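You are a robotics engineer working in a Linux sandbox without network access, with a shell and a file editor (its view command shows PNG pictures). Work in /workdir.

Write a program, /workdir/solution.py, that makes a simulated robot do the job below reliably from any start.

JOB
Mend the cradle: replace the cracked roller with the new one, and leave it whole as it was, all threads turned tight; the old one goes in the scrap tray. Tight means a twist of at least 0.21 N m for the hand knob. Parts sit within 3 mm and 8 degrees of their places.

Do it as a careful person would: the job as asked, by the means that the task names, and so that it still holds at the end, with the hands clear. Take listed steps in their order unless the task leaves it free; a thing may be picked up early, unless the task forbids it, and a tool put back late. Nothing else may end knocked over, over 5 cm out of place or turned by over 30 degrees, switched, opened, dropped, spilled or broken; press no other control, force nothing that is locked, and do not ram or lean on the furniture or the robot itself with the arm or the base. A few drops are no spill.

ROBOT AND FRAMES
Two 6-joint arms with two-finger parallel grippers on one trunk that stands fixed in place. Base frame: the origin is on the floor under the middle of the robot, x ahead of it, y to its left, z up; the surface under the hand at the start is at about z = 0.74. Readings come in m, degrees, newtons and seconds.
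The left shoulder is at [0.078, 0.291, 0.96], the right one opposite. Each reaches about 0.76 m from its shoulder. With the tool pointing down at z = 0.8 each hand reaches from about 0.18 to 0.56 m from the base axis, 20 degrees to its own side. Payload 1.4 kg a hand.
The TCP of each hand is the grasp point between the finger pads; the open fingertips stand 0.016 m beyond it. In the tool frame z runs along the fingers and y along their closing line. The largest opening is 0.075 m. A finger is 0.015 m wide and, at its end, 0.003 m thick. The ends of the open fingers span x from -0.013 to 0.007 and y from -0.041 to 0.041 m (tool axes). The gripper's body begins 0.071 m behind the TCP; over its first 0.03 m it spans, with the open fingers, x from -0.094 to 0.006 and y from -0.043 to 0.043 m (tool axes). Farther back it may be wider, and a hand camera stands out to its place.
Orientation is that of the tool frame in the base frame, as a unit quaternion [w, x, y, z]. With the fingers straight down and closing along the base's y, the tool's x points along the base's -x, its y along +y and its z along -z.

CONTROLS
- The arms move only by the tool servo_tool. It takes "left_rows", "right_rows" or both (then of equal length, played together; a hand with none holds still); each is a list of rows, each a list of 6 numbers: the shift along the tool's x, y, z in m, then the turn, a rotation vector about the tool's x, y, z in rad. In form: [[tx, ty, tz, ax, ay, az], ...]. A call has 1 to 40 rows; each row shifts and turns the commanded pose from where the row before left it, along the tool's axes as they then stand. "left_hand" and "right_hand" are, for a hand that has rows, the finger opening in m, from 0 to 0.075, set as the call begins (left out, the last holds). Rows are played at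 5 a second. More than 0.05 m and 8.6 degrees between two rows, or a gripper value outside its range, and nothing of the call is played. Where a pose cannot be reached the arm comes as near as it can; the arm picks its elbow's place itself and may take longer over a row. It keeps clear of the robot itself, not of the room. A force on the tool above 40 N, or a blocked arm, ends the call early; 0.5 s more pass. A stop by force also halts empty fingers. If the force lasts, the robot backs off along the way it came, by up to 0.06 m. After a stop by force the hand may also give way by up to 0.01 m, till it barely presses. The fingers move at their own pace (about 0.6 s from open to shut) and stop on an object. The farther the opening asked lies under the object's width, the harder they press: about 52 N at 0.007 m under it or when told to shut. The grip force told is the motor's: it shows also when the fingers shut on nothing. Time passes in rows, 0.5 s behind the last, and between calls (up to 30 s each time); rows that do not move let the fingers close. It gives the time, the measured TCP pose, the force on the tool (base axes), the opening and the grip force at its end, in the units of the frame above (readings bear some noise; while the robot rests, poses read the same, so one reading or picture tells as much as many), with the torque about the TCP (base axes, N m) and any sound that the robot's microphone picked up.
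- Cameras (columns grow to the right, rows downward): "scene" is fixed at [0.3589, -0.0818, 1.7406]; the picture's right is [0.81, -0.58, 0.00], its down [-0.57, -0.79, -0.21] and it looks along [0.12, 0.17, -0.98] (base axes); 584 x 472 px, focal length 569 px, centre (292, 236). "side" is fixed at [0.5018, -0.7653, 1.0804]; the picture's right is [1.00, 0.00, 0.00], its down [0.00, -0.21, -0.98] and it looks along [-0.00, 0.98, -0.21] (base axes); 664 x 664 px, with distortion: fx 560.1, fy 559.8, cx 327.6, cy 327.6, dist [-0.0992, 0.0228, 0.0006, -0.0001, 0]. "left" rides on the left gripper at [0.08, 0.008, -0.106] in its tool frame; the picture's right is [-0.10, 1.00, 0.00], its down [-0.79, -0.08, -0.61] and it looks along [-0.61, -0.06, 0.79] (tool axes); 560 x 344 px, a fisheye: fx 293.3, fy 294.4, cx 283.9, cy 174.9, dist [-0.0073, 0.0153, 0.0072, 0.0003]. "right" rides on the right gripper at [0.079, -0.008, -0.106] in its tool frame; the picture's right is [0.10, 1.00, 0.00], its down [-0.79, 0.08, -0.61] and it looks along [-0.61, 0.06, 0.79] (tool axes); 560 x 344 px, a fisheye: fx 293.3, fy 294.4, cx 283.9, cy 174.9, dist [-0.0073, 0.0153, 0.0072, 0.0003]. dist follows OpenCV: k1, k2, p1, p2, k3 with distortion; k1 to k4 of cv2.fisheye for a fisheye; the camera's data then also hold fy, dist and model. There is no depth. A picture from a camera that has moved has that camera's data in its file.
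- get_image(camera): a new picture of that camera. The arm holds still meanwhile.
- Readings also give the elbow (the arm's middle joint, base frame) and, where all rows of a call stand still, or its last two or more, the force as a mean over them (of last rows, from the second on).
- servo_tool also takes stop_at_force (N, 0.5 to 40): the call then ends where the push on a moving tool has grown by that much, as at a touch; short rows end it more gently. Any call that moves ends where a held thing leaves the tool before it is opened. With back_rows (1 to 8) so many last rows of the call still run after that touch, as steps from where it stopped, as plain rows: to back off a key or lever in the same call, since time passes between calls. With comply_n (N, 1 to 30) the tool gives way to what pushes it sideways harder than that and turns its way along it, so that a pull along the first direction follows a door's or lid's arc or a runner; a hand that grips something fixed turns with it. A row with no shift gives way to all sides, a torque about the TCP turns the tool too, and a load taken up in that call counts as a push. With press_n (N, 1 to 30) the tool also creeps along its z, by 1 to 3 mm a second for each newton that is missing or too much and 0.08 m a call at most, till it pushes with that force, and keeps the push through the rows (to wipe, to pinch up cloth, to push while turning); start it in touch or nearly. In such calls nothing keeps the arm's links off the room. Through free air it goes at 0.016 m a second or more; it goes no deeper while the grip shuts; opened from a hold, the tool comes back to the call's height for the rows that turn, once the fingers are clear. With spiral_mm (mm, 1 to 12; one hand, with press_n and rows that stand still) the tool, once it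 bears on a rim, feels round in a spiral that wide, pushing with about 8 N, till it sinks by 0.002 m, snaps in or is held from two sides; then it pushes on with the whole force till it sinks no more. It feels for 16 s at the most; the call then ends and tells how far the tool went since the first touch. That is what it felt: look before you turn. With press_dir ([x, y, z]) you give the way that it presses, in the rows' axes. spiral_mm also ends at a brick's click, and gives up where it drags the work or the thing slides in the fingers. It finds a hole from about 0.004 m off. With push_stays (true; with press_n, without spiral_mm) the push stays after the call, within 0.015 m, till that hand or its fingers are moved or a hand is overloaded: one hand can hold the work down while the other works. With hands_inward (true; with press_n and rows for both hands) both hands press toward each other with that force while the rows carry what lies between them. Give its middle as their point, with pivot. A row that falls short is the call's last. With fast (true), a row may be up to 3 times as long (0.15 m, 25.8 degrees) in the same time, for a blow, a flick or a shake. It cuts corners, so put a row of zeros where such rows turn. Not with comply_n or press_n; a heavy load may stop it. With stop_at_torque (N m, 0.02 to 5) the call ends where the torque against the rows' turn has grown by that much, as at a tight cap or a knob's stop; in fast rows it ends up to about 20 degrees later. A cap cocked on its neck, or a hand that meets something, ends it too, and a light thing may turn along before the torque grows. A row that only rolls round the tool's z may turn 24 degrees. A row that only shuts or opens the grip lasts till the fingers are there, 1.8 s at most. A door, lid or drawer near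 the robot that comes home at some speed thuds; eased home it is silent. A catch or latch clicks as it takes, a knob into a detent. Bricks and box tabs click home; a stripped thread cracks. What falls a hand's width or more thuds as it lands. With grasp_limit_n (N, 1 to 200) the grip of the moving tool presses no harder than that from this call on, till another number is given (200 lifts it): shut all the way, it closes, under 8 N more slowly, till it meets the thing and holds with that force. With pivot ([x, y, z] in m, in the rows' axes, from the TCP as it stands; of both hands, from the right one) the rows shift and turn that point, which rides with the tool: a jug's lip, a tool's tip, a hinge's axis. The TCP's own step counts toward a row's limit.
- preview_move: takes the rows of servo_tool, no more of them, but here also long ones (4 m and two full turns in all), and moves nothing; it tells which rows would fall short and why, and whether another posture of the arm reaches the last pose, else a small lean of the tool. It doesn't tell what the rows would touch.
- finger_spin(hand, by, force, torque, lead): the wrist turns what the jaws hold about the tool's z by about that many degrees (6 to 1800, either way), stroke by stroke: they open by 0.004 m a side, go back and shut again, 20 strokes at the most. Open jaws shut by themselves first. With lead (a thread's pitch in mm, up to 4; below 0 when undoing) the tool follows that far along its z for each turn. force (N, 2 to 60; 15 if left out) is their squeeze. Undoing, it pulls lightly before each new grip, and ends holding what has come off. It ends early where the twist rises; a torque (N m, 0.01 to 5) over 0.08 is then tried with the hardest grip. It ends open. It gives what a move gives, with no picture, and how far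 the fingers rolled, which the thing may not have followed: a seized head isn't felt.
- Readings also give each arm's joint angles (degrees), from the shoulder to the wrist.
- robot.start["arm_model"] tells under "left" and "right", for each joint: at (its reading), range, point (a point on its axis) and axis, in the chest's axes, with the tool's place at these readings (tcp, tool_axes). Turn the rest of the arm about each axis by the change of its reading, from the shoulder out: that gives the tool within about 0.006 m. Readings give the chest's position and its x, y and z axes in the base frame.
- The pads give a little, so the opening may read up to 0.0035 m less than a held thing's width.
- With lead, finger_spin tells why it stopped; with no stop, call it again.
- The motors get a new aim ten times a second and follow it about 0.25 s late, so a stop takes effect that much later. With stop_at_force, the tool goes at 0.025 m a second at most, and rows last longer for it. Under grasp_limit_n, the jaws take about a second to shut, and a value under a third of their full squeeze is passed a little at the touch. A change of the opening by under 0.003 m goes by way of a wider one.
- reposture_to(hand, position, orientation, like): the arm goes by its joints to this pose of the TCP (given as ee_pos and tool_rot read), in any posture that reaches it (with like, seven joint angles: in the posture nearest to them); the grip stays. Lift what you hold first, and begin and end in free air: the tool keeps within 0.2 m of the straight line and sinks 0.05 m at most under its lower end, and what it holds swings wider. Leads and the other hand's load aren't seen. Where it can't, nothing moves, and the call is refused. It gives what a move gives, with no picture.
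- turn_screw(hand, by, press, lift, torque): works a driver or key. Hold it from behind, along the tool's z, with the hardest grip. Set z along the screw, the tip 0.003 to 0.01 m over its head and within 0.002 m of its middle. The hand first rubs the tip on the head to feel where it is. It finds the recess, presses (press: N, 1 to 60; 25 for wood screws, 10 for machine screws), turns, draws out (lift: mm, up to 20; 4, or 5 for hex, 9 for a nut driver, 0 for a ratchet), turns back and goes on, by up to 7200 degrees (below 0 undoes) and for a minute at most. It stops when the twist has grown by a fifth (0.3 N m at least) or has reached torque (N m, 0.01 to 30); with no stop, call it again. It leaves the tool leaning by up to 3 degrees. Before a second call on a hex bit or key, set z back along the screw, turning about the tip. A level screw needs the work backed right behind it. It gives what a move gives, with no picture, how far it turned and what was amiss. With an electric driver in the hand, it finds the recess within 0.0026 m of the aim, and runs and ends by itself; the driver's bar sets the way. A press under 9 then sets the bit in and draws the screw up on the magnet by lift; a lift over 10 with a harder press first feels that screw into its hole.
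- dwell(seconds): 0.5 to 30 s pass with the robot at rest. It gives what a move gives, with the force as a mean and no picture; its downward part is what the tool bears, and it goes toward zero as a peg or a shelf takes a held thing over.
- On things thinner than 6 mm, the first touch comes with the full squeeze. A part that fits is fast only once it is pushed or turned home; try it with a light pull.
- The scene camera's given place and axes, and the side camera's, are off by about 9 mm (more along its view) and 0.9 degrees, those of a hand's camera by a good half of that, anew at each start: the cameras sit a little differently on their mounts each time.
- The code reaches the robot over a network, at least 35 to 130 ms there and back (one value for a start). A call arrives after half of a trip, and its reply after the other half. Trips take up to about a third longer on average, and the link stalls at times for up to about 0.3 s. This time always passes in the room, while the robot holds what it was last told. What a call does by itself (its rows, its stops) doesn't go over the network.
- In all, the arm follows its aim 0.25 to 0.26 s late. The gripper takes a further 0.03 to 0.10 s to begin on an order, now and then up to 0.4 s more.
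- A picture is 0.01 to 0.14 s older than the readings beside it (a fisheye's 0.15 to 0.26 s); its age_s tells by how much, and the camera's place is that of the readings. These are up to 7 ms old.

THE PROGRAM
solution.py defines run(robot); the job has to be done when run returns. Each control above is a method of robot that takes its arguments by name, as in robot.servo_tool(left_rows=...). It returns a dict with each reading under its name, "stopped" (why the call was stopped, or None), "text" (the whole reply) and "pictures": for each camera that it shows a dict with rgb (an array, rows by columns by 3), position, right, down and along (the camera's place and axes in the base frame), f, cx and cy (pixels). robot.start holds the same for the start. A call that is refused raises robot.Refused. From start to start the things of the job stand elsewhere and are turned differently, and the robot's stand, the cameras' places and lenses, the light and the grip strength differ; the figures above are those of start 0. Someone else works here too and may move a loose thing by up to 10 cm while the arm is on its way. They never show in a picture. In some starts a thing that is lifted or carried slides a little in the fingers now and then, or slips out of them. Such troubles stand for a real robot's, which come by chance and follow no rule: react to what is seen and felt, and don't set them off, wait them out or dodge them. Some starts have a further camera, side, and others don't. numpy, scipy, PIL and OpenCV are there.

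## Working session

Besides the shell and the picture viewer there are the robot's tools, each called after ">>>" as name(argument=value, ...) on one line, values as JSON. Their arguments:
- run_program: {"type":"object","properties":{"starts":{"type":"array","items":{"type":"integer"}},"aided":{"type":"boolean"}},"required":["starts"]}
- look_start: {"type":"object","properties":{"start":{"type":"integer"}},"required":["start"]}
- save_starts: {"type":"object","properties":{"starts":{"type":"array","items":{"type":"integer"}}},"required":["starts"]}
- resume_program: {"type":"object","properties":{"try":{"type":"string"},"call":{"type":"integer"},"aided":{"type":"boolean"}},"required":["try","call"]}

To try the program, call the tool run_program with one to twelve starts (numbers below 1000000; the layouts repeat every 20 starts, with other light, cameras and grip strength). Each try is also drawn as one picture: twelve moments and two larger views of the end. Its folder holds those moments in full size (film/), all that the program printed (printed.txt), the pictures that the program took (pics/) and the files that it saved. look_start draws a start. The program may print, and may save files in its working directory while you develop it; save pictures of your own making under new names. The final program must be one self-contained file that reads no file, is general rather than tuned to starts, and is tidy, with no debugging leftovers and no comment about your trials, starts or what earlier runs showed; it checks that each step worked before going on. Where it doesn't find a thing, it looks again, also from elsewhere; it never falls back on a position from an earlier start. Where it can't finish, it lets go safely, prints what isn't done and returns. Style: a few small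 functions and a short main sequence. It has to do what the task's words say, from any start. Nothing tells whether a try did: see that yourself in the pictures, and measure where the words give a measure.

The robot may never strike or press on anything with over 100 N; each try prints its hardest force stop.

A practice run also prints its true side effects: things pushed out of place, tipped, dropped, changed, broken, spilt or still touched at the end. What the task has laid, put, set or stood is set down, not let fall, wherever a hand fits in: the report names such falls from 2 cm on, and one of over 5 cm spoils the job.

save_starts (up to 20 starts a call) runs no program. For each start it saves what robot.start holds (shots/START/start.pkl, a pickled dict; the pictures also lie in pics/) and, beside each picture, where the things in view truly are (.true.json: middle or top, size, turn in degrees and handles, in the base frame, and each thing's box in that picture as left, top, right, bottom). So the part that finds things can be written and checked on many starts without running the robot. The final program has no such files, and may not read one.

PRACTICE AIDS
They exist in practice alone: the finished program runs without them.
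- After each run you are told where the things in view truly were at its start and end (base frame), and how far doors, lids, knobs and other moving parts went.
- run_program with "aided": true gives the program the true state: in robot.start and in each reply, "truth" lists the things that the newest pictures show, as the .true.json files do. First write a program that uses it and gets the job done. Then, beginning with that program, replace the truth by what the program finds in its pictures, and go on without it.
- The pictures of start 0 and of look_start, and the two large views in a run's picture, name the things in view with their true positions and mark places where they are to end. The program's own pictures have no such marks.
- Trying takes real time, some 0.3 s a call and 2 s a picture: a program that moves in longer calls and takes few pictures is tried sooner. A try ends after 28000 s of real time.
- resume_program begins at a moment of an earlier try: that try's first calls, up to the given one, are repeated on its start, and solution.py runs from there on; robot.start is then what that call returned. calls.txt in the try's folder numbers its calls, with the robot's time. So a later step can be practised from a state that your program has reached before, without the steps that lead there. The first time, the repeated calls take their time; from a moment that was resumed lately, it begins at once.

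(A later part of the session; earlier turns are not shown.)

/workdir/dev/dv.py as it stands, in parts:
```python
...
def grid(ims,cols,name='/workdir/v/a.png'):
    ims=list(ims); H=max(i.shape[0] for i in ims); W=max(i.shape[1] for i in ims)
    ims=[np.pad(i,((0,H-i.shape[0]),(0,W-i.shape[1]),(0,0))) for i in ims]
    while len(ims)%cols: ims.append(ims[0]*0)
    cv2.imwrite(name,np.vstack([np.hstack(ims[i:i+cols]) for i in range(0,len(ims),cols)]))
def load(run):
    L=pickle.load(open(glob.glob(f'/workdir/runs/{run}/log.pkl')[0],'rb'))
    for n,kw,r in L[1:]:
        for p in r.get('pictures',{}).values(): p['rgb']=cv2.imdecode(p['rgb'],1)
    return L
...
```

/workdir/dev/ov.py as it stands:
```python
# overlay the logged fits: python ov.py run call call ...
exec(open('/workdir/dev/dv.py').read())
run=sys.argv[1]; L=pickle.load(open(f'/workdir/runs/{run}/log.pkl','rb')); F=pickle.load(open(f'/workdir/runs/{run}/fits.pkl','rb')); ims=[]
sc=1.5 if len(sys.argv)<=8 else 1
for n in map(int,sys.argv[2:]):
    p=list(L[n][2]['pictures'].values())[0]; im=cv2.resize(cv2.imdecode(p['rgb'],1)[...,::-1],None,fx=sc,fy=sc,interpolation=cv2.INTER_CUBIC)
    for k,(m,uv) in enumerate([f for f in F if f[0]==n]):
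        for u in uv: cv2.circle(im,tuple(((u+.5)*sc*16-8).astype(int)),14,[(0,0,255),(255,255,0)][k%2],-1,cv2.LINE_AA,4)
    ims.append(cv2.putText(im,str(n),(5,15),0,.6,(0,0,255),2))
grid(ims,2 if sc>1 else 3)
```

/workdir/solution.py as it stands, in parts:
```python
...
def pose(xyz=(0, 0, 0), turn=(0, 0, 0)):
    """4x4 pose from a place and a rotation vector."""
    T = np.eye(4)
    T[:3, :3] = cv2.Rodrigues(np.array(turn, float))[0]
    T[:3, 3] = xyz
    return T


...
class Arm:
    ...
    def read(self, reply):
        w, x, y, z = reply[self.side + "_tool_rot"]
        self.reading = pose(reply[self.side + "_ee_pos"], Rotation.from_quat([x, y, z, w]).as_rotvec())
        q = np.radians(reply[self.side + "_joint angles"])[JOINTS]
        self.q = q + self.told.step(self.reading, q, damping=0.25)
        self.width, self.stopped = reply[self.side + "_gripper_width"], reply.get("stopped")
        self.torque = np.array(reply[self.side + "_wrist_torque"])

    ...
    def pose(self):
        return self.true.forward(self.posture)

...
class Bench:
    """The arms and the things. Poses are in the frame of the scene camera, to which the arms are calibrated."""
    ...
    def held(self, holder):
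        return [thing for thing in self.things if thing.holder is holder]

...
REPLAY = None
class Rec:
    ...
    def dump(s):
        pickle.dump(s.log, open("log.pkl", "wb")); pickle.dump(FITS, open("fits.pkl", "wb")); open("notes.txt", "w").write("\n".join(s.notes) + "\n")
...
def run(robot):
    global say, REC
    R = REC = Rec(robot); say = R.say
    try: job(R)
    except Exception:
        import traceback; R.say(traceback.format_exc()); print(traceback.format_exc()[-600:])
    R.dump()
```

View /workdir/start0/pics/000_side.png

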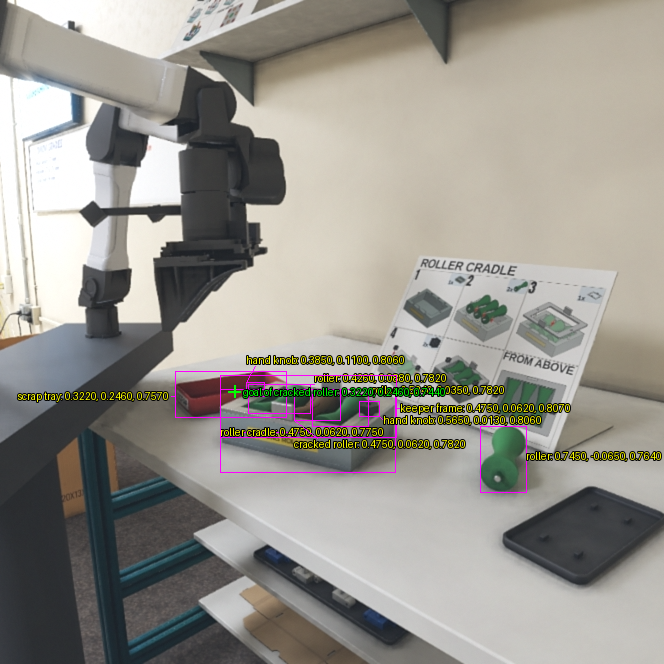

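```bash
cd /workdir/dev; cat dv.py; cat fake.py; ls /workdir/runs; grep -v -E "land|sink|travel| cal " /workdir/runs/012_start10/notes.txt | cut -c1-190 | sed -n 1,200p | grep -v stroke
```

```text
for _f in('head','geo','chain','arm','shapes','fitting','things','top'): exec(open(f'/workdir/dev/{_f}.py').read())
import pickle,glob,time,sys,json
np.set_printoptions(precision=2,suppress=True,linewidth=220)
def qp(r,s):
    q=r[s+'_tool_rot']; T=shift(*r[s+'_ee_pos']); T[:3,:3]=Rotation.from_quat(q[1:]+q[:1]).as_matrix(); return T
def draw(view,rgb,parts,hiding=(),sc=2,im=None,col=(0,0,255)):
    if im is None: im=cv2.resize(rgb[...,::-1],None,fx=sc,fy=sc,interpolation=cv2.INTER_CUBIC)
    for p in parts:
        if not p.paint: continue
        P,_=visible_outline(view,p,list(parts)+list(hiding))
        for u in view.pixels(P): cv2.circle(im,tuple(((u+.5)*sc*16-8).astype(int)),11,col,-1,cv2.LINE_AA,4)
    return im
def grid(ims,cols,name='/workdir/v/a.png'):
    ims=list(ims); H=max(i.shape[0] for i in ims); W=max(i.shape[1] for i in ims)
    ims=[np.pad(i,((0,H-i.shape[0]),(0,W-i.shape[1]),(0,0))) for i in ims]
    while len(ims)%cols: ims.append(ims[0]*0)
    cv2.imwrite(name,np.vstack([np.hstack(ims[i:i+cols]) for i in range(0,len(ims),cols)]))
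def load(run):
    L=pickle.load(open(glob.glob(f'/workdir/runs/{run}/log.pkl')[0],'rb'))
    for n,kw,r in L[1:]:
        for p in r.get('pictures',{}).values(): p['rgb']=cv2.imdecode(p['rgb'],1)
    return L
def shots(L):
    last=L[0][2]
    for i,(t,kw,r) in enumerate(L):
        if 'left_ee_pos' in r: last=r
        if i:
            for c,p in r.get('pictures',{}).items(): yield i,c,p,last,r.get('truth')
def err(A, B): return np.r_[(A[:3, 3] - B[:3, 3]) * 1000, np.degrees(rotvec(A @ inverse(B)))]
def history(L,side):
    """true commanded posture (assuming it starts at the first reading) and readings"""
    ch=Chain(L[0][2],side); C=qp(L[0][2],side); q=ch.rest.copy(); c=q.copy(); out=[]
    for i,(n,kw,r) in enumerate(L):
        if kw.get(side+'_rows'):
            for row in kw[side+'_rows']:
                C=C@pose(row[:3],row[3:]); c=ch.solve(C,c,beyond=1)[0]
            q=ch.solve(qp(r,side),np.radians(r[side+'_joint angles'])[JOINTS],beyond=1)[0]
            if r['stopped']: C=qp(r,side); c=q
            out.append((i,np.degrees(c),np.degrees(q),np.array(r[side+'_joint angles'])[JOINTS],len(kw[side+'_rows']),r))
    return out
def plot(x,y,cols=None,line=True,W=300,H=170,step=1):
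    im=np.full((H,W,3),255,np.uint8); x=np.array(x,float);y=np.array(y,float)
    f=lambda v,a,n:(v-a.min())/max(np.ptp(a),1e-9)*(n-30)+15
    for g in np.arange(np.ceil(y.min()/step),y.max()/step)*step:
        yy=int(H-f(g,y,H)); cv2.line(im,(0,yy),(W,yy),(210,210,210)); cv2.putText(im,'%g'%g,(0,yy),0,.35,(0,0,0))
    P=np.c_[f(x,x,W),H-f(y,y,H)].astype(np.int32)
    if line: cv2.polylines(im,[P],False,(120,120,120),1,cv2.LINE_AA)
    for i,p in enumerate(P): cv2.circle(im,tuple(map(int,p)),2,(0,0,0) if cols is None else cols[i],-1)
    cv2.rectangle(im,(0,0),(W-1,H-1),(0,0,0)); return im
# kinematic stand-in for syntax checks
import pickle,sys,json,glob,numpy as np
exec(open('/workdir/solution.py').read())
class Fake:
    class Refused(Exception): pass
    def __init__(s,i):
        s.start=pickle.load(open(f'/workdir/shots/{i}/start.pkl','rb')); s.r=dict(s.start); s.ch={k:Chain(s.start,k) for k in('left','right')}
        T={}
        for f in glob.glob(f'/workdir/shots/{i}/pics/*.true.json'):
            d=json.load(open(f)); d=d['things'] if isinstance(d,dict) else d
            for t in d: T[(t['name'],str(t.get('centre')))]=t
        s.r['truth']=s.start['truth']=list(T.values()); s.q={k:c.rest.copy() for k,c in s.ch.items()}; s.T={k:c.tool.copy() for k,c in s.ch.items()}; s.r['stopped']=None
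    def servo_tool(s,**kw):
        for k in s.ch:
            rows=kw.get(k+'_rows')
            if rows:
                assert len(rows)<=40
                for r in rows:
                    m=3 if kw.get('fast') else 1
                    assert np.linalg.norm(r[:3])<.05*m and np.linalg.norm(r[3:])<.15*m,r
                    s.T[k]=s.T[k]@pose(r[:3],r[3:]); c,ok=s.ch[k].solve(s.T[k],s.q[k],beyond=.1); assert ok
                    s.q[k]=np.clip(s.q[k],c-np.radians([.4,2,1,1.5,1,1]),c+np.radians([.5,1.6,1.2,1.2,1.1,1]))
                T=s.ch[k].forward(s.q[k]); x,y,z,w=Rotation.from_matrix(T[:3,:3]).as_quat()
                s.r={**s.r,k+'_ee_pos':T[:3,3].tolist(),k+'_tool_rot':[w,x,y,z],k+'_joint angles':np.degrees(np.insert(s.q[k],2,0)).tolist(),'time_s':s.r['time_s']+.2*len(rows)+.6,'pictures':{}}
        return s.r
    def get_image(s,camera): return {'pictures':{camera:s.start['pictures'][camera]}}
if __name__=='__main__':
    import os; os.chdir('/tmp'); run(Fake(int(sys.argv[1]))); print(open('notes.txt').read())
002_start6
003_start6
004_start6
005_start6
006_start0
006_start15
006_start2
007_start0
007_start1
007_start10
007_start12
007_start17
007_start19
007_start2
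007_start3
007_start4
007_start5
007_start7
007_start9
008_start2
008_start4
009_start11
009_start19
009_start2
009_start6
010_start2
011_start6
012_start10
012_start16
012_start4
012_start6
[0 0s] STEP get_ready
[3 10s]    find cradle 0.84 0.99 | truth-me [-11.   6.] yaw -0 foot 0.740 tilt 0
[3 10s]    find scrap tray 0.68 0.97 
[3 10s]    find new roller 0.76 1.00 | truth-me [-12.  11.] yaw -0 foot 0.744 tilt 0
[11 32s] calib left 4 7.9 [-0.62 -4.05  5.97 -7.12 -0.91 -2.75] [26.82  5.46 -0.71]
[22 58s] calib right 5 1.8 [ 0.92  0.32 -0.76 -0.95  0.86 -1.63] [16.05 -5.26  1.75]
[22 58s]    plan put the keeper frame aside 2.6
[22 58s] STEP lay_new_roller_ready
[22 58s]    direct 1.4
[22 58s] STEP unscrew
[22 58s]    plan turn the hand knob 0.0
[24 64s]    look cradle 0.86 365 [-4.83  0.32 -0.02 -0.03  0.49 -0.07]
[26 67s]    look cradle 0.83 349 [ 0.6  -0.54 -0.06 -0.1  -0.03  0.11]
[61 173s]    pull 0.2
[66 185s]    pull 0.5
[71 197s]    pull 7.5
[73 198s]    hand hand knob 0.53 22 [ 0.43  0.1  -0.01  0.03  0.13 -0.05]
[73 198s]    plan put the hand knob aside 0.8
[82 213s]    laid hand knob dz 0.7 | truth-me [-5.  4.] yaw 21 foot 0.740 tilt 0
[82 213s] STEP unscrew
[82 213s]    plan turn the hand knob 0.0
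[84 218s]    look cradle 0.99 336 [ 4.86  1.63 -0.04  0.24 -0.5  -0.06]
[86 221s]    look cradle 0.98 319 [-1.23 -1.17  0.49 -0.2   0.23  0.09]
[121 329s]    pull 0.1
[126 341s]    pull -0.0
[131 353s]    pull 8.1
[133 355s]    hand hand knob 0.50 22 [-0.41  0.07 -1.04 -0.03 -0.76 -0.04]
[133 355s]    plan put the hand knob aside 0.8
[141 369s]    laid hand knob dz 1.8 | truth-me [-10.   6.] yaw -24 foot 0.740 tilt 0
[141 369s] STEP lift_frame_off
[141 369s]    plan put the keeper frame aside 2.6
[141 369s] take keeper frame right [  1.  -74.   30.5] tool z [-0. -0. -1.] | truth-me [-10.   6.] yaw -0 foot 0.792 tilt 0
[143 374s]    look cradle 0.97 336 [-2.66  0.16  0.37  0.24  0.36 -0.25]
[145 377s]    look cradle 0.96 326 [ 0.17  0.36  0.08  0.15 -0.03  0.05]
[147 380s]    width 0.0079 | truth-me [-8.  6.] yaw -0 foot 0.792 tilt 0
[149 382s]    hand keeper frame 0.69 214 [ 1.39 -0.38 -1.62  0.76 -2.56  0.07]
[149 382s]    lifted | truth-me [-8.  6.] yaw 0 foot 0.815 tilt 1
[149 382s]    plan put the keeper frame aside 2.7
[156 398s]    laid keeper frame dz 5.1 | truth-me [-7. 10.] yaw -0 foot 0.740 tilt 0
[156 398s] STEP scrap_old_roller
[156 398s]    plan carry the cracked roller to its place 0.9
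[156 398s] take cracked roller right [-0.  1.  6.] tool z [-0.01  0.01 -1.  ] | truth-me [-8.  6.] yaw -0 foot 0.752 tilt 15
[158 407s]    look cradle 0.95 527 [ 1.47 -0.32 -0.12 -0.82 -0.37 -0.21]
[161 412s]    look cradle 0.94 495 [-0.9  -0.12  0.12 -0.07  0.11  0.21]
[163 415s]    width 0.0322 | truth-me [-9.  6.] yaw -0 foot 0.752 tilt 15
[165 418s]    hand cracked roller 0.92 49 [ 1.92  0.2  -0.61 -0.04  0.3   0.21]
[165 418s]    lifted | truth-me [-8.  6.] yaw 0 foot 0.780 tilt 15
[165 418s]    plan put the cracked roller there 0.2
[167 422s]    hand cracked roller 0.08 51 [ 0.06 -0.01  0.09  0.   -0.04 -0.01]
[167 422s]    look scrap tray 0.98 98 [ 1.7  -0.95  3.61  0.19  0.18  0.12]
[175 433s]    laid cracked roller dz 2.1 | truth-me [-12.   6.] yaw 0 foot 0.739 tilt 11
[175 433s] STEP put_back
[175 433s]    plan carry the new roller to its place 1.5
[175 433s] take new roller right [-0.  1.  6.] tool z [-0. -0. -1.] | truth-me [-12.  11.] yaw -0 foot 0.744 tilt 0
[177 440s]    look new roller 0.98 86 [-6.81  2.38  6.86 -0.07 -0.    0.24]
[181 447s]    look new roller 0.98 89 [-1.32  1.07  0.22  0.07  0.   -0.21]
[183 451s]    width 0.0319 | truth-me [-4.  7.] yaw -0 foot 0.744 tilt 0
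[185 453s]    hand new roller 0.94 50 [ 0.66 -0.03 -0.63  0.01 -0.3  -0.01]
[185 453s]    lifted | truth-me [-5.  6.] yaw -0 foot 0.768 tilt 1
[185 453s]    plan put the new roller there 0.8
[187 458s]    hand new roller 0.94 50 [ 0.22  0.01 -0.57 -0.   -0.18 -0.03]
[187 458s]    look cradle 0.84 419 [-0.43 -0.06 -0.23  0.21  0.12  0.13]
[190 462s]    hand new roller 0.28 47 [-1.17  0.2  -2.03 -0.03  2.66  0.11]
[190 462s]    look cradle 0.86 412 [-0.01  0.21  0.29 -0.03 -0.01 -0.08]
[193 468s]    above [ 0.79 -0.17 16.88  0.03 -0.14  0.14] true [ 0.1 -1.  15.5] yaw 0 tilt 10
[195 470s]    down 11.5 true [-0.   0.  10.5] yaw 0 tilt 9
[197 476s]    wiggled 9.1 true [-0.9 -1.1  6.5] yaw 0 tilt 6
[198 476s]    hand new roller 0.71 51 [ 0.45 -0.36 -1.51  0.04  3.24  0.19]
[198 476s]    look cradle 0.88 414 [ 0.28  0.03  0.09 -0.   -0.04 -0.03]
[198 476s]    seen 10.4
[201 480s]    hand new roller 0.70 47 [-1.12 -0.12  1.91  0.02  1.44  0.18]
[201 480s]    look cradle 0.88 438 [ 0.31 -0.27  0.04  0.   -0.02 -0.07]
[202 482s]    above [-0.92  0.1  17.11  0.06  0.26 -0.03] true [-0.   0.  12.5] yaw 1 tilt 4
[206 486s]    down 3.7 true [-0.   0.  -0.5] yaw 0 tilt 2
[207 486s]    hand new roller 0.50 48 [ 1.75 -0.03  1.54 -0.02 -1.97 -0.19]
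[207 486s]    look cradle 0.88 420 [-0.24  0.18 -1.04 -0.01  0.19  0.18]
[207 486s]    seen 3.2
[210 489s]    put [-0.   0.  -0.5] yaw 0 tilt 3
[210 489s] STEP put_back
[210 489s]    plan carry the keeper frame to its place 0.1
[210 489s] take keeper frame right [  1.  -74.   30.5] tool z [ 0.  0. -1.] | truth-me [-7. 10.] yaw -0 foot 0.740 tilt 0
[212 494s]    look keeper frame 0.90 259 [ 4.83  1.41  2.87 -0.64 -0.42  0.28]
[216 501s]    look keeper frame 0.79 242 [-2.46 -0.29 -0.57  0.32  0.35 -0.2 ]
[218 504s]    width 0.0075 | truth-me [-8.  9.] yaw -1 foot 0.740 tilt 0
[220 507s]    hand keeper frame 0.78 215 [ 3.31 -0.74  0.56  0.51  0.95  0.37]
[220 507s]    lifted | truth-me [-7. 11.] yaw 0 foot 0.744 tilt 4
[220 507s]    plan put the keeper frame there 0.0
[222 513s]    hand keeper frame 0.66 215 [-2.14  0.17 -1.08 -0.02 -0.86 -0.36]
[222 513s]    look cradle 0.90 459 [ 0.74 -0.07  1.12  0.56 -0.06 -0.23]
[225 517s]    hand keeper frame 0.60 215 [ 0.73 -0.56  0.53  0.07  0.18 -0.44]
[225 517s]    look cradle 0.76 344 [-0.73  0.31 -0.27 -0.09  0.1   0.28]
[227 522s]    above [ 0.45 -0.3  24.53  0.01 -0.17 -0.15] true [ 0.2 -2.  19. ] yaw 0 tilt 0
[231 526s]    down 6.9 true [ 0.1 -1.   1. ] yaw 0 tilt 1
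[233 532s]    wiggled 6.7 true [ 0.1 -1.   0. ] yaw 0 tilt 0
[234 532s]    hand keeper frame 0.54 216 [-0.4  -0.19  0.03 -0.45  1.06  0.1 ]
[234 532s]    look cradle 0.88 281 [-2.77 -0.16 -0.96 -0.06 -0.39  0.4 ]
[234 532s]    seen 7.0
[237 536s]    hand keeper frame 0.62 213 [ 0.9   0.33 -0.13 -0.   -0.16 -0.27]
[237 536s]    look cradle 0.93 297 [ 1.81  0.53  1.97  0.13  0.04 -0.31]
[240 542s]    above [ 0.17  0.24 23.84 -0.04  0.04  0.24] true [-0.  0. 19.] yaw 0 tilt 1
[245 547s]    down 5.6 true [ 1.1 -0.9  1. ] yaw 0 tilt 1
[247 553s]    wiggled 6.0 true [ 0.1 -1.   1. ] yaw 0 tilt 1
[248 553s]    hand keeper frame 0.56 215 [-0.67 -0.39 -0.3  -0.3   0.5   0.2 ]
[248 553s]    look cradle 0.80 299 [-1.9  -0.33 -1.24 -0.21 -0.06  0.12]
[248 553s]    seen 7.2
[251 557s]    hand keeper frame 0.71 213 [ 1.56  0.43 -0.49  0.02 -0.28 -0.28]
[251 557s]    look cradle 0.91 339 [ 1.46  0.33 -0.38  0.38  0.02 -0.11]
[257 569s]    above [-0.1  -1.32 25.48 -0.17 -0.01 -0.12] true [-3.1  0.7 19. ] yaw 0 tilt 0
[258 570s]    down 24.0 true [-2.1  0.8 19. ] yaw 0 tilt 1
[260 576s]    wiggled 22.5 true [-1.  -0.1 17. ] yaw -1 tilt 1
[261 576s]    hand keeper frame 0.68 214 [ 1.06 -0.06 -0.87  0.66 -1.36  0.11]
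[261 576s]    look cradle 0.78 368 [-0.74  0.76  0.25  0.06  0.28  0.03]
[261 576s]    seen 24.0
[264 580s]    hand keeper frame 0.72 213 [ 0.8   0.17  0.09 -0.23 -0.4  -0.27]
[264 580s]    look cradle 0.94 368 [ 1.6   0.23  1.01  0.29 -0.34 -0.04]
[265 582s]    above [ 0.01 -0.36 24.8  -0.17  0.19 -0.25] true [-2.  -0.2 19. ] yaw -1 tilt 0
[266 583s]    down 23.3 true [-2.  -0.2 19. ] yaw -1 tilt 1
[268 589s]    wiggled 23.9 true [-2.  -0.2 19. ] yaw -1 tilt 1
[269 589s]    hand keeper frame 0.70 214 [-0.11 -0.21 -0.49  0.58 -0.85  0.2 ]
[269 589s]    look cradle 0.78 398 [-1.45 -1.32 -1.98 -0.62 -0.27  0.35]
[269 589s]    seen 27.0
[272 592s]    hand keeper frame 0.62 213 [ 0.29  0.09  0.32 -0.17 -1.   -0.1 ]
[272 592s]    look cradle 0.81 367 [ 2.13  0.97  1.55  0.69  0.34 -0.57]
[278 604s]    above [-0.98  0.5  24.8   0.28  0.13  0.1 ] true [-2.1  0.8 19. ] yaw 0 tilt 1
[279 605s]    down 23.1 true [-2.  -0.2 19. ] yaw 0 tilt 2
[281 612s]    wiggled 10.2 true [-1.  -0.1  3. ] yaw 0 tilt 1
[282 612s]    hand keeper frame 0.62 213 [-1.43 -0.22  0.89 -0.45 -2.14  0.11]
[282 612s]    look cradle 0.92 309 [-0.89 -0.26 -0.38 -0.52  0.12  0.23]
[282 612s]    seen 8.9
[286 618s]    hand keeper frame 0.63 212 [-0.78 -0.04  0.31 -0.24  0.16  0.01]
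[286 618s]    look cradle 0.81 335 [ 0.16 -0.1   0.36  0.13 -0.09 -0.09]
[291 628s]    above [ 0.4   0.22 22.82  0.15 -0.06 -0.09] true [ 0.1 -1.  17. ] yaw 0 tilt 0
[295 632s]    down 7.0 true [-0.9 -1.1  2. ] yaw 0 tilt 1
[297 638s]    wiggled 7.1 true [-0.9 -1.1  1. ] yaw 0 tilt 1
[298 638s]    hand keeper frame 0.53 213 [-0.28 -0.35  0.22 -0.08  0.05  0.4 ]
[298 638s]    look cradle 0.80 308 [-1.96 -0.44 -0.8  -0.35 -0.15  0.23]
[298 638s]    seen 7.6
[299 640s] TROUBLE the keeper frame does not go into its place
[299 640s] STEP put_back
[300 642s]    plan put the keeper frame aside 2.7
[308 658s]    laid keeper frame dz 6.4 | truth-me [-7. 10.] yaw -1 foot 0.740 tilt 0
[310 664s]    find cradle 0.85 0.92 | truth-me [-10.   6.] yaw -0 foot 0.740 tilt 0
[310 664s]    find scrap tray 0.46 0.97 
[310 664s]    find keeper frame 0.30 0.81 | truth-me [-15.   9.] yaw 0 foot 0.740 tilt 0
[310 664s]    find cracked roller 0.87 0.42 | truth-me [-19.  -0.] yaw 1 foot 0.739 tilt 11
[310 664s]    find hand knob 0.88 0.90 | truth-me [-10.   8.] yaw -69 foot 0.740 tilt 0
[310 664s]    find hand knob 0.89 0.90 | truth-me [-11.   5.] yaw 66 foot 0.740 tilt 0
[310 664s]    plan carry the keeper frame to its place 0.3
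[310 664s] take keeper frame right [  1.  -74.   30.5] tool z [-0. -0. -1.] | truth-me [-15.   9.] yaw 0 foot 0.740 tilt 0
[312 671s]    look keeper frame 0.92 241 [-5.03 -1.55  7.88 -0.03 -0.42  1.05]
[314 674s]    look keeper frame 0.27 247 [-7.9   1.5   4.97 -0.06  0.22 -0.36]
[314 674s] TROUBLE the keeper frame is not where it was
[314 674s] STEP put_back
[317 682s]    find cradle 0.85 0.91 | truth-me [-10.   6.] yaw -0 foot 0.740 tilt 0
[317 682s]    find scrap tray 0.45 0.97 
[317 682s]    find keeper frame 0.25 0.77 | truth-me [-14.  15.] yaw -1 foot 0.740 tilt 0
[317 682s]    find cracked roller 0.87 0.43 | truth-me [-18.  -0.] yaw 1 foot 0.739 tilt 11
[317 682s]    find hand knob 0.83 0.90 | truth-me [-10.   8.] yaw 21 foot 0.740 tilt 0
[317 682s]    find hand knob 0.86 0.90 | truth-me [-11.   5.] yaw -23 foot 0.740 tilt 0
[317 682s]    plan carry the keeper frame to its place 1.3
[317 682s] take keeper frame right [ -3.17 -74.    29.91] tool z [-0.07 -0.27 -0.96] | truth-me [-14.  15.] yaw -1 foot 0.740 tilt 0
[319 688s]    look keeper frame 0.89 295 [-7.63  1.57  2.82  0.07 -0.31 -1.01]
[322 693s]    look keeper frame 0.97 291 [-1.47  2.64 -0.17 -0.26  0.37 -0.29]
[325 698s]    width 0.0075 | truth-me [-4. 10.] yaw 0 foot 0.740 tilt 0
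[327 701s]    hand keeper frame 0.94 231 [-0.01  0.93  0.12  0.13  0.14 -0.13]
[327 701s]    lifted | truth-me [-5.  9.] yaw 0 foot 0.747 tilt 3
[327 701s]    plan put the keeper frame there 0.5
[329 708s]    hand keeper frame 0.71 239 [-0.12 -0.23  4.83 -0.89  0.59 -0.73]
[329 708s]    look cradle 0.84 337 [ 1.75  0.62 -0.16 -0.21 -0.38  0.29]
[332 712s]    hand keeper frame 0.72 238 [ 0.58  0.18  3.32 -1.59 -0.11  0.56]
[332 712s]    look cradle 0.79 360 [-1.43  0.6   0.68  0.16  0.08 -0.34]
[335 719s]    above [ 0.1   0.6  24.13 -0.05 -0.05  0.12] true [ 2.1 -0.8 22. ] yaw 0 tilt 3
```

```bash
cd /workdir/dev; python ov.py 012_start10 185 190 207 220 234 332
```

```text
(no output)
```

View /workdir/v/a.png

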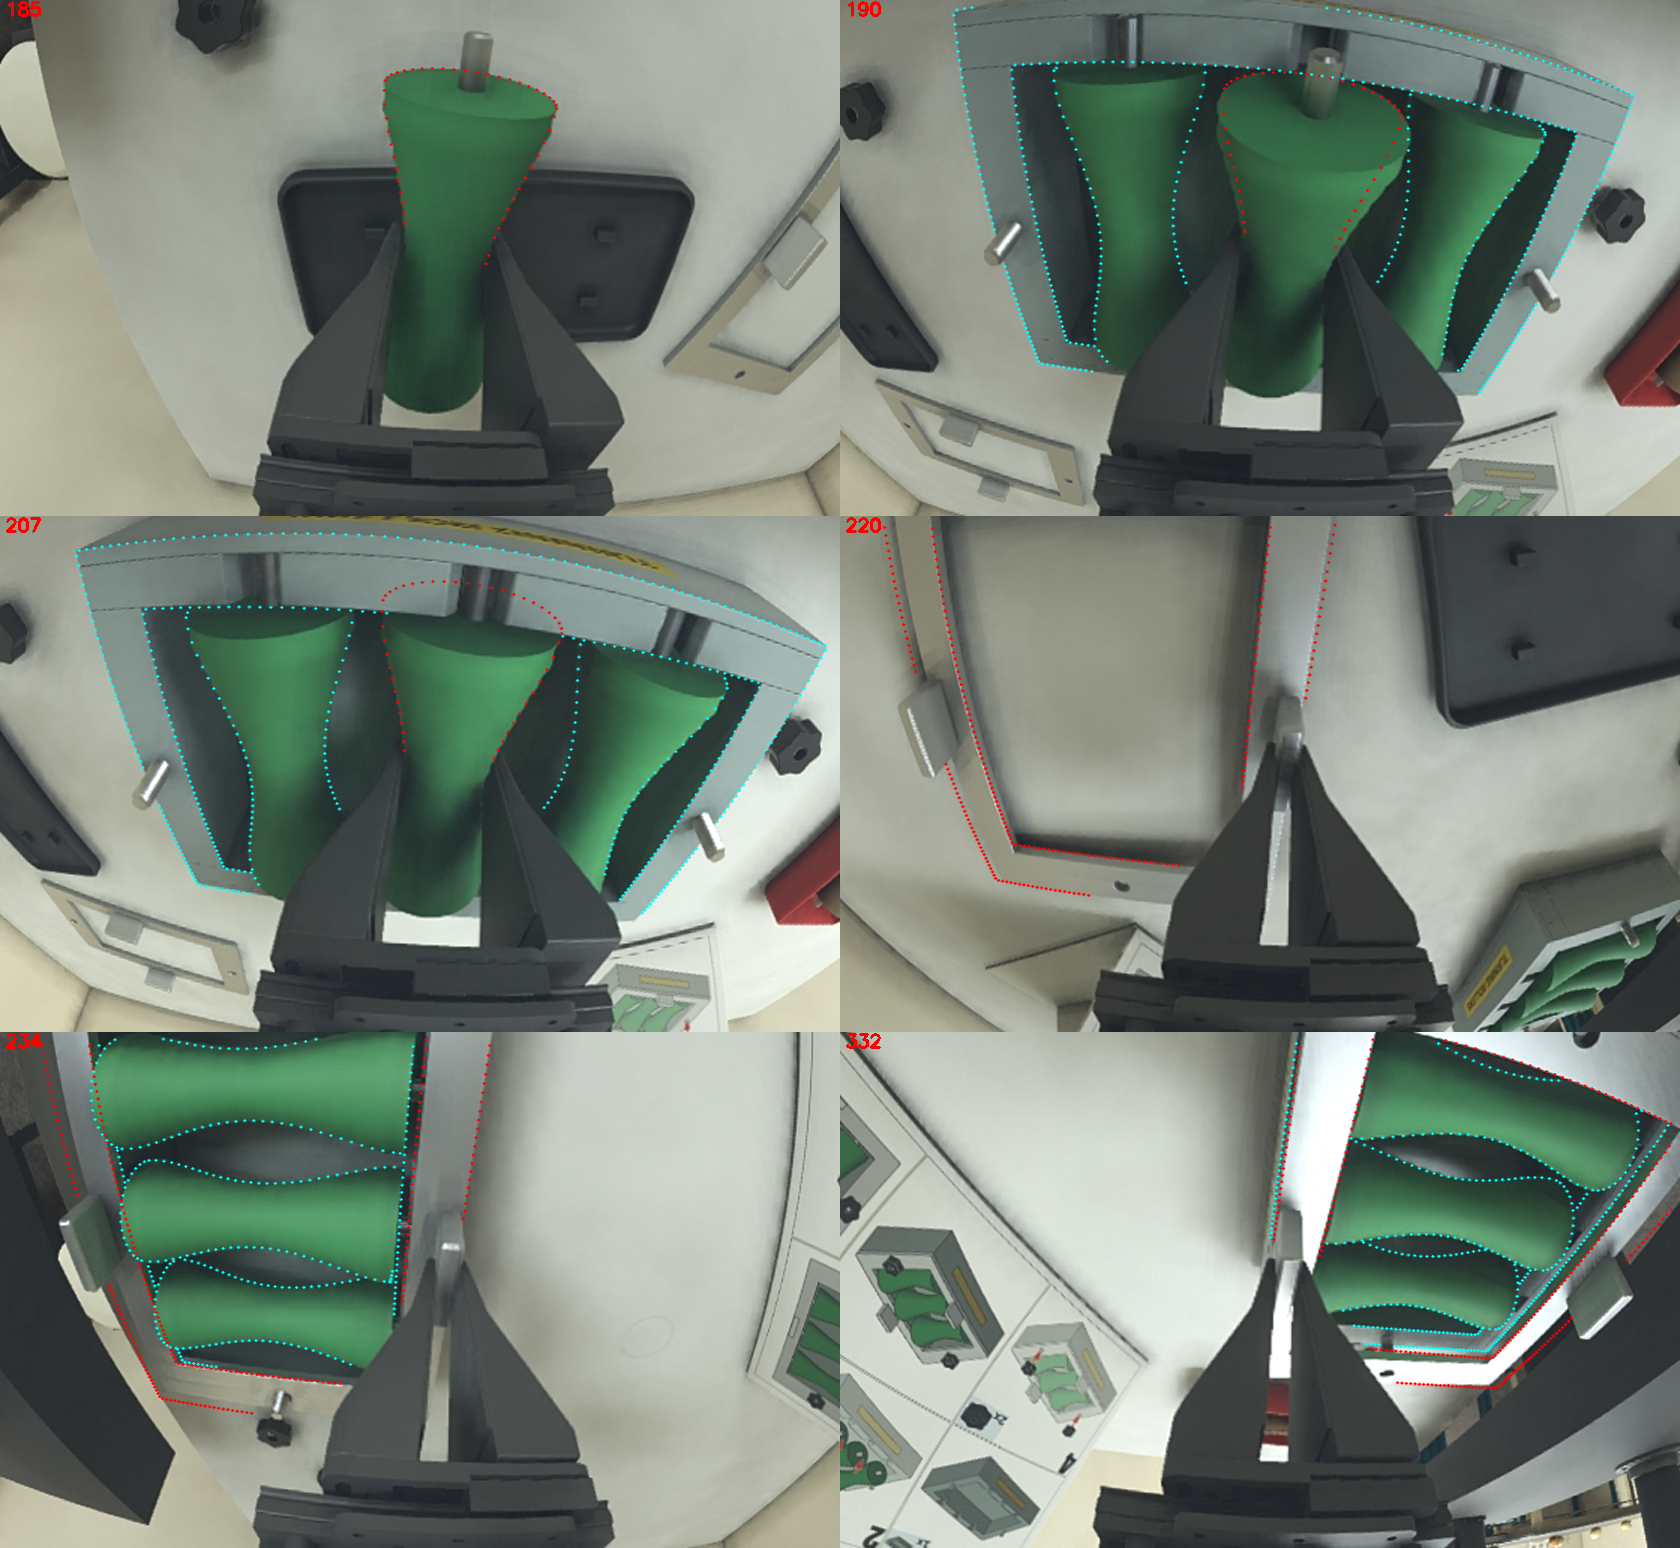

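```bash
cd /workdir/dev; cat > rp.py <<'EOF'
# replay a logged run with the present solution.py and dump the state at each look: python rp.py run
import sys,os,copy
exec(open('/workdir/solution.py').read())
runname=sys.argv[1]; REPLAY=(runname,10**6)
class No:
    start=None
    class Refused(Exception): pass
LOOKS=[]
_look=Bench.look
def look(self,arm,thing=None,span=15):
    d=dict(n=REC.n+1,side=arm.side,mount=arm.mount.copy(),width=arm.width,tool=arm.pose.copy(),load=[(l.name,l.at.copy()) for l in self.held(arm)],
           before=[(t.name,None if t.at is None else t.pose.copy(),'cradle' if t.holder is self.cradle else 'arm' if t.holder else None) for t in self.things],thing=thing and thing.name)
    try: _look(self,arm,thing,span)
    finally:
        d.update(after=[(t.name,None if t.at is None else t.pose.copy()) for t in self.things],truth=copy.deepcopy(REC.truth),seats={t.name:s for t,s in self.seats.items()}); LOOKS.append(d)
Bench.look=look
os.makedirs('/tmp/rp'+runname,exist_ok=True); os.chdir('/tmp/rp'+runname); run(No()); print(runname,REC.n,len(REC.old),len(LOOKS))
pickle.dump(LOOKS,open(f'/workdir/runs/{runname}/looks.pkl','wb'))
EOF
export OMP_NUM_THREADS=1; (python rp.py 012_start10 | tail -2; python rp.py 012_start4 | tail -2) & (python rp.py 012_start6 | tail -2; python rp.py 012_start16 | tail -2); wait; python - <<'EOF'
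import pickle
L=pickle.load(open('/workdir/runs/012_start10/looks.pkl','rb'))
for d in L:
    if d['n']==234:
        for t in d['truth']: print(t)
EOF
```

```text
012_start10 456 457 57

012_start6 420 421 51
012_start4 379 380 39

012_start16 327 328 45
{'name': 'roller cradle', 'centre': [0.287, -0.237, 0.775], 'size': [0.224, 0.16, 0.071], 'yaw': -95.0, 'tilt': 0, 'foot_top_z': [0.74, 0.811]}
{'name': 'roller', 'centre': [0.292, -0.181, 0.782], 'size': [0.048, 0.148, 0.048], 'yaw': -95.0, 'tilt': 15, 'foot_top_z': [0.752, 0.811]}
{'name': 'roller', 'centre': [0.287, -0.237, 0.782], 'size': [0.048, 0.148, 0.048], 'yaw': 85.0, 'tilt': 6, 'foot_top_z': [0.756, 0.808]}
{'name': 'roller', 'centre': [0.283, -0.293, 0.782], 'size': [0.048, 0.148, 0.048], 'yaw': -95.0, 'tilt': 15, 'foot_top_z': [0.752, 0.811]}
{'name': 'keeper frame', 'centre': [0.288, -0.237, 0.807], 'size': [0.228, 0.16, 0.03], 'yaw': -95.0, 'tilt': 0, 'foot_top_z': [0.792, 0.823]}
{'name': 'hand knob', 'centre': [0.287, -0.055, 0.748], 'size': [0.032, 0.032, 0.016], 'yaw': -24.0, 'tilt': 0, 'foot_top_z': [0.74, 0.756]}
{'name': 'hand knob', 'centre': [0.233, -0.455, 0.748], 'size': [0.032, 0.032, 0.016], 'yaw': 81.0, 'tilt': 0, 'foot_top_z': [0.74, 0.756]}
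{'name': 'cracked roller', 'centre': [0.354, 0.09, 0.768], 'size': [0.048, 0.148, 0.048], 'yaw': -102.0, 'tilt': 11, 'foot_top_z': [0.739, 0.796]}
{'name': 'turn scrap', 'top': [0.357, 0.102, 0.744], 'size': [0.104, 0.184], 'yaw': -102.0}
{'name': 'roller leaflet', 'centre': [0.645, -0.156, 0.873], 'size': [0.42, 0.193, 0.265], 'yaw': -71.0, 'tilt': 0, 'foot_top_z': [0.74, 1.005]}
{'name': 'spares tray', 'centre': [0.353, -0.564, 0.746], 'size': [0.1, 0.19, 0.012], 'yaw': -84.0, 'tilt': 0, 'foot_top_z': [0.74, 0.752]}
{'name': 'scrap tray', 'centre': [0.357, 0.102, 0.757], 'size': [0.11, 0.19, 0.035], 'yaw': -102.0, 'tilt': 0, 'foot_top_z': [0.74, 0.775]}
```

```bash
cd /workdir/dev; cat > z1.py <<'EOF'
exec(open('/workdir/dev/dv.py').read())
ims=[]
for run,n in (('012_start10',225),('012_start10',234),('012_start6',None),('012_start4',None)):
    L=pickle.load(open(f'/workdir/runs/{run}/log.pkl','rb')); K=pickle.load(open(f'/workdir/runs/{run}/looks.pkl','rb'))
    ns=[d['n'] for d in K if d['load'] and d['load'][0][0]=='keeper frame' and d['thing']]; print(run,ns)
    n=n or ns[1]
    p=list(L[n][2]['pictures'].values())[0]; im=cv2.imdecode(p['rgb'],1)[...,::-1]
    ims.append(cv2.resize(im,None,fx=1.7,fy=1.7,interpolation=cv2.INTER_CUBIC))
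grid(ims,2)
EOF
python z1.py
```

```text
012_start10 [222, 225, 234, 237, 248, 251, 261, 264, 269, 272, 282, 286, 298, 329, 332, 342]
012_start10 [222, 225, 234, 237, 248, 251, 261, 264, 269, 272, 282, 286, 298, 329, 332, 342]
012_start6 [219, 221, 232, 238, 250, 253, 261, 264, 275, 278, 288, 291, 302, 324, 329, 339, 344, 355, 359, 369, 375, 387, 390, 400, 404, 416]
012_start4 [242, 247, 254]
```

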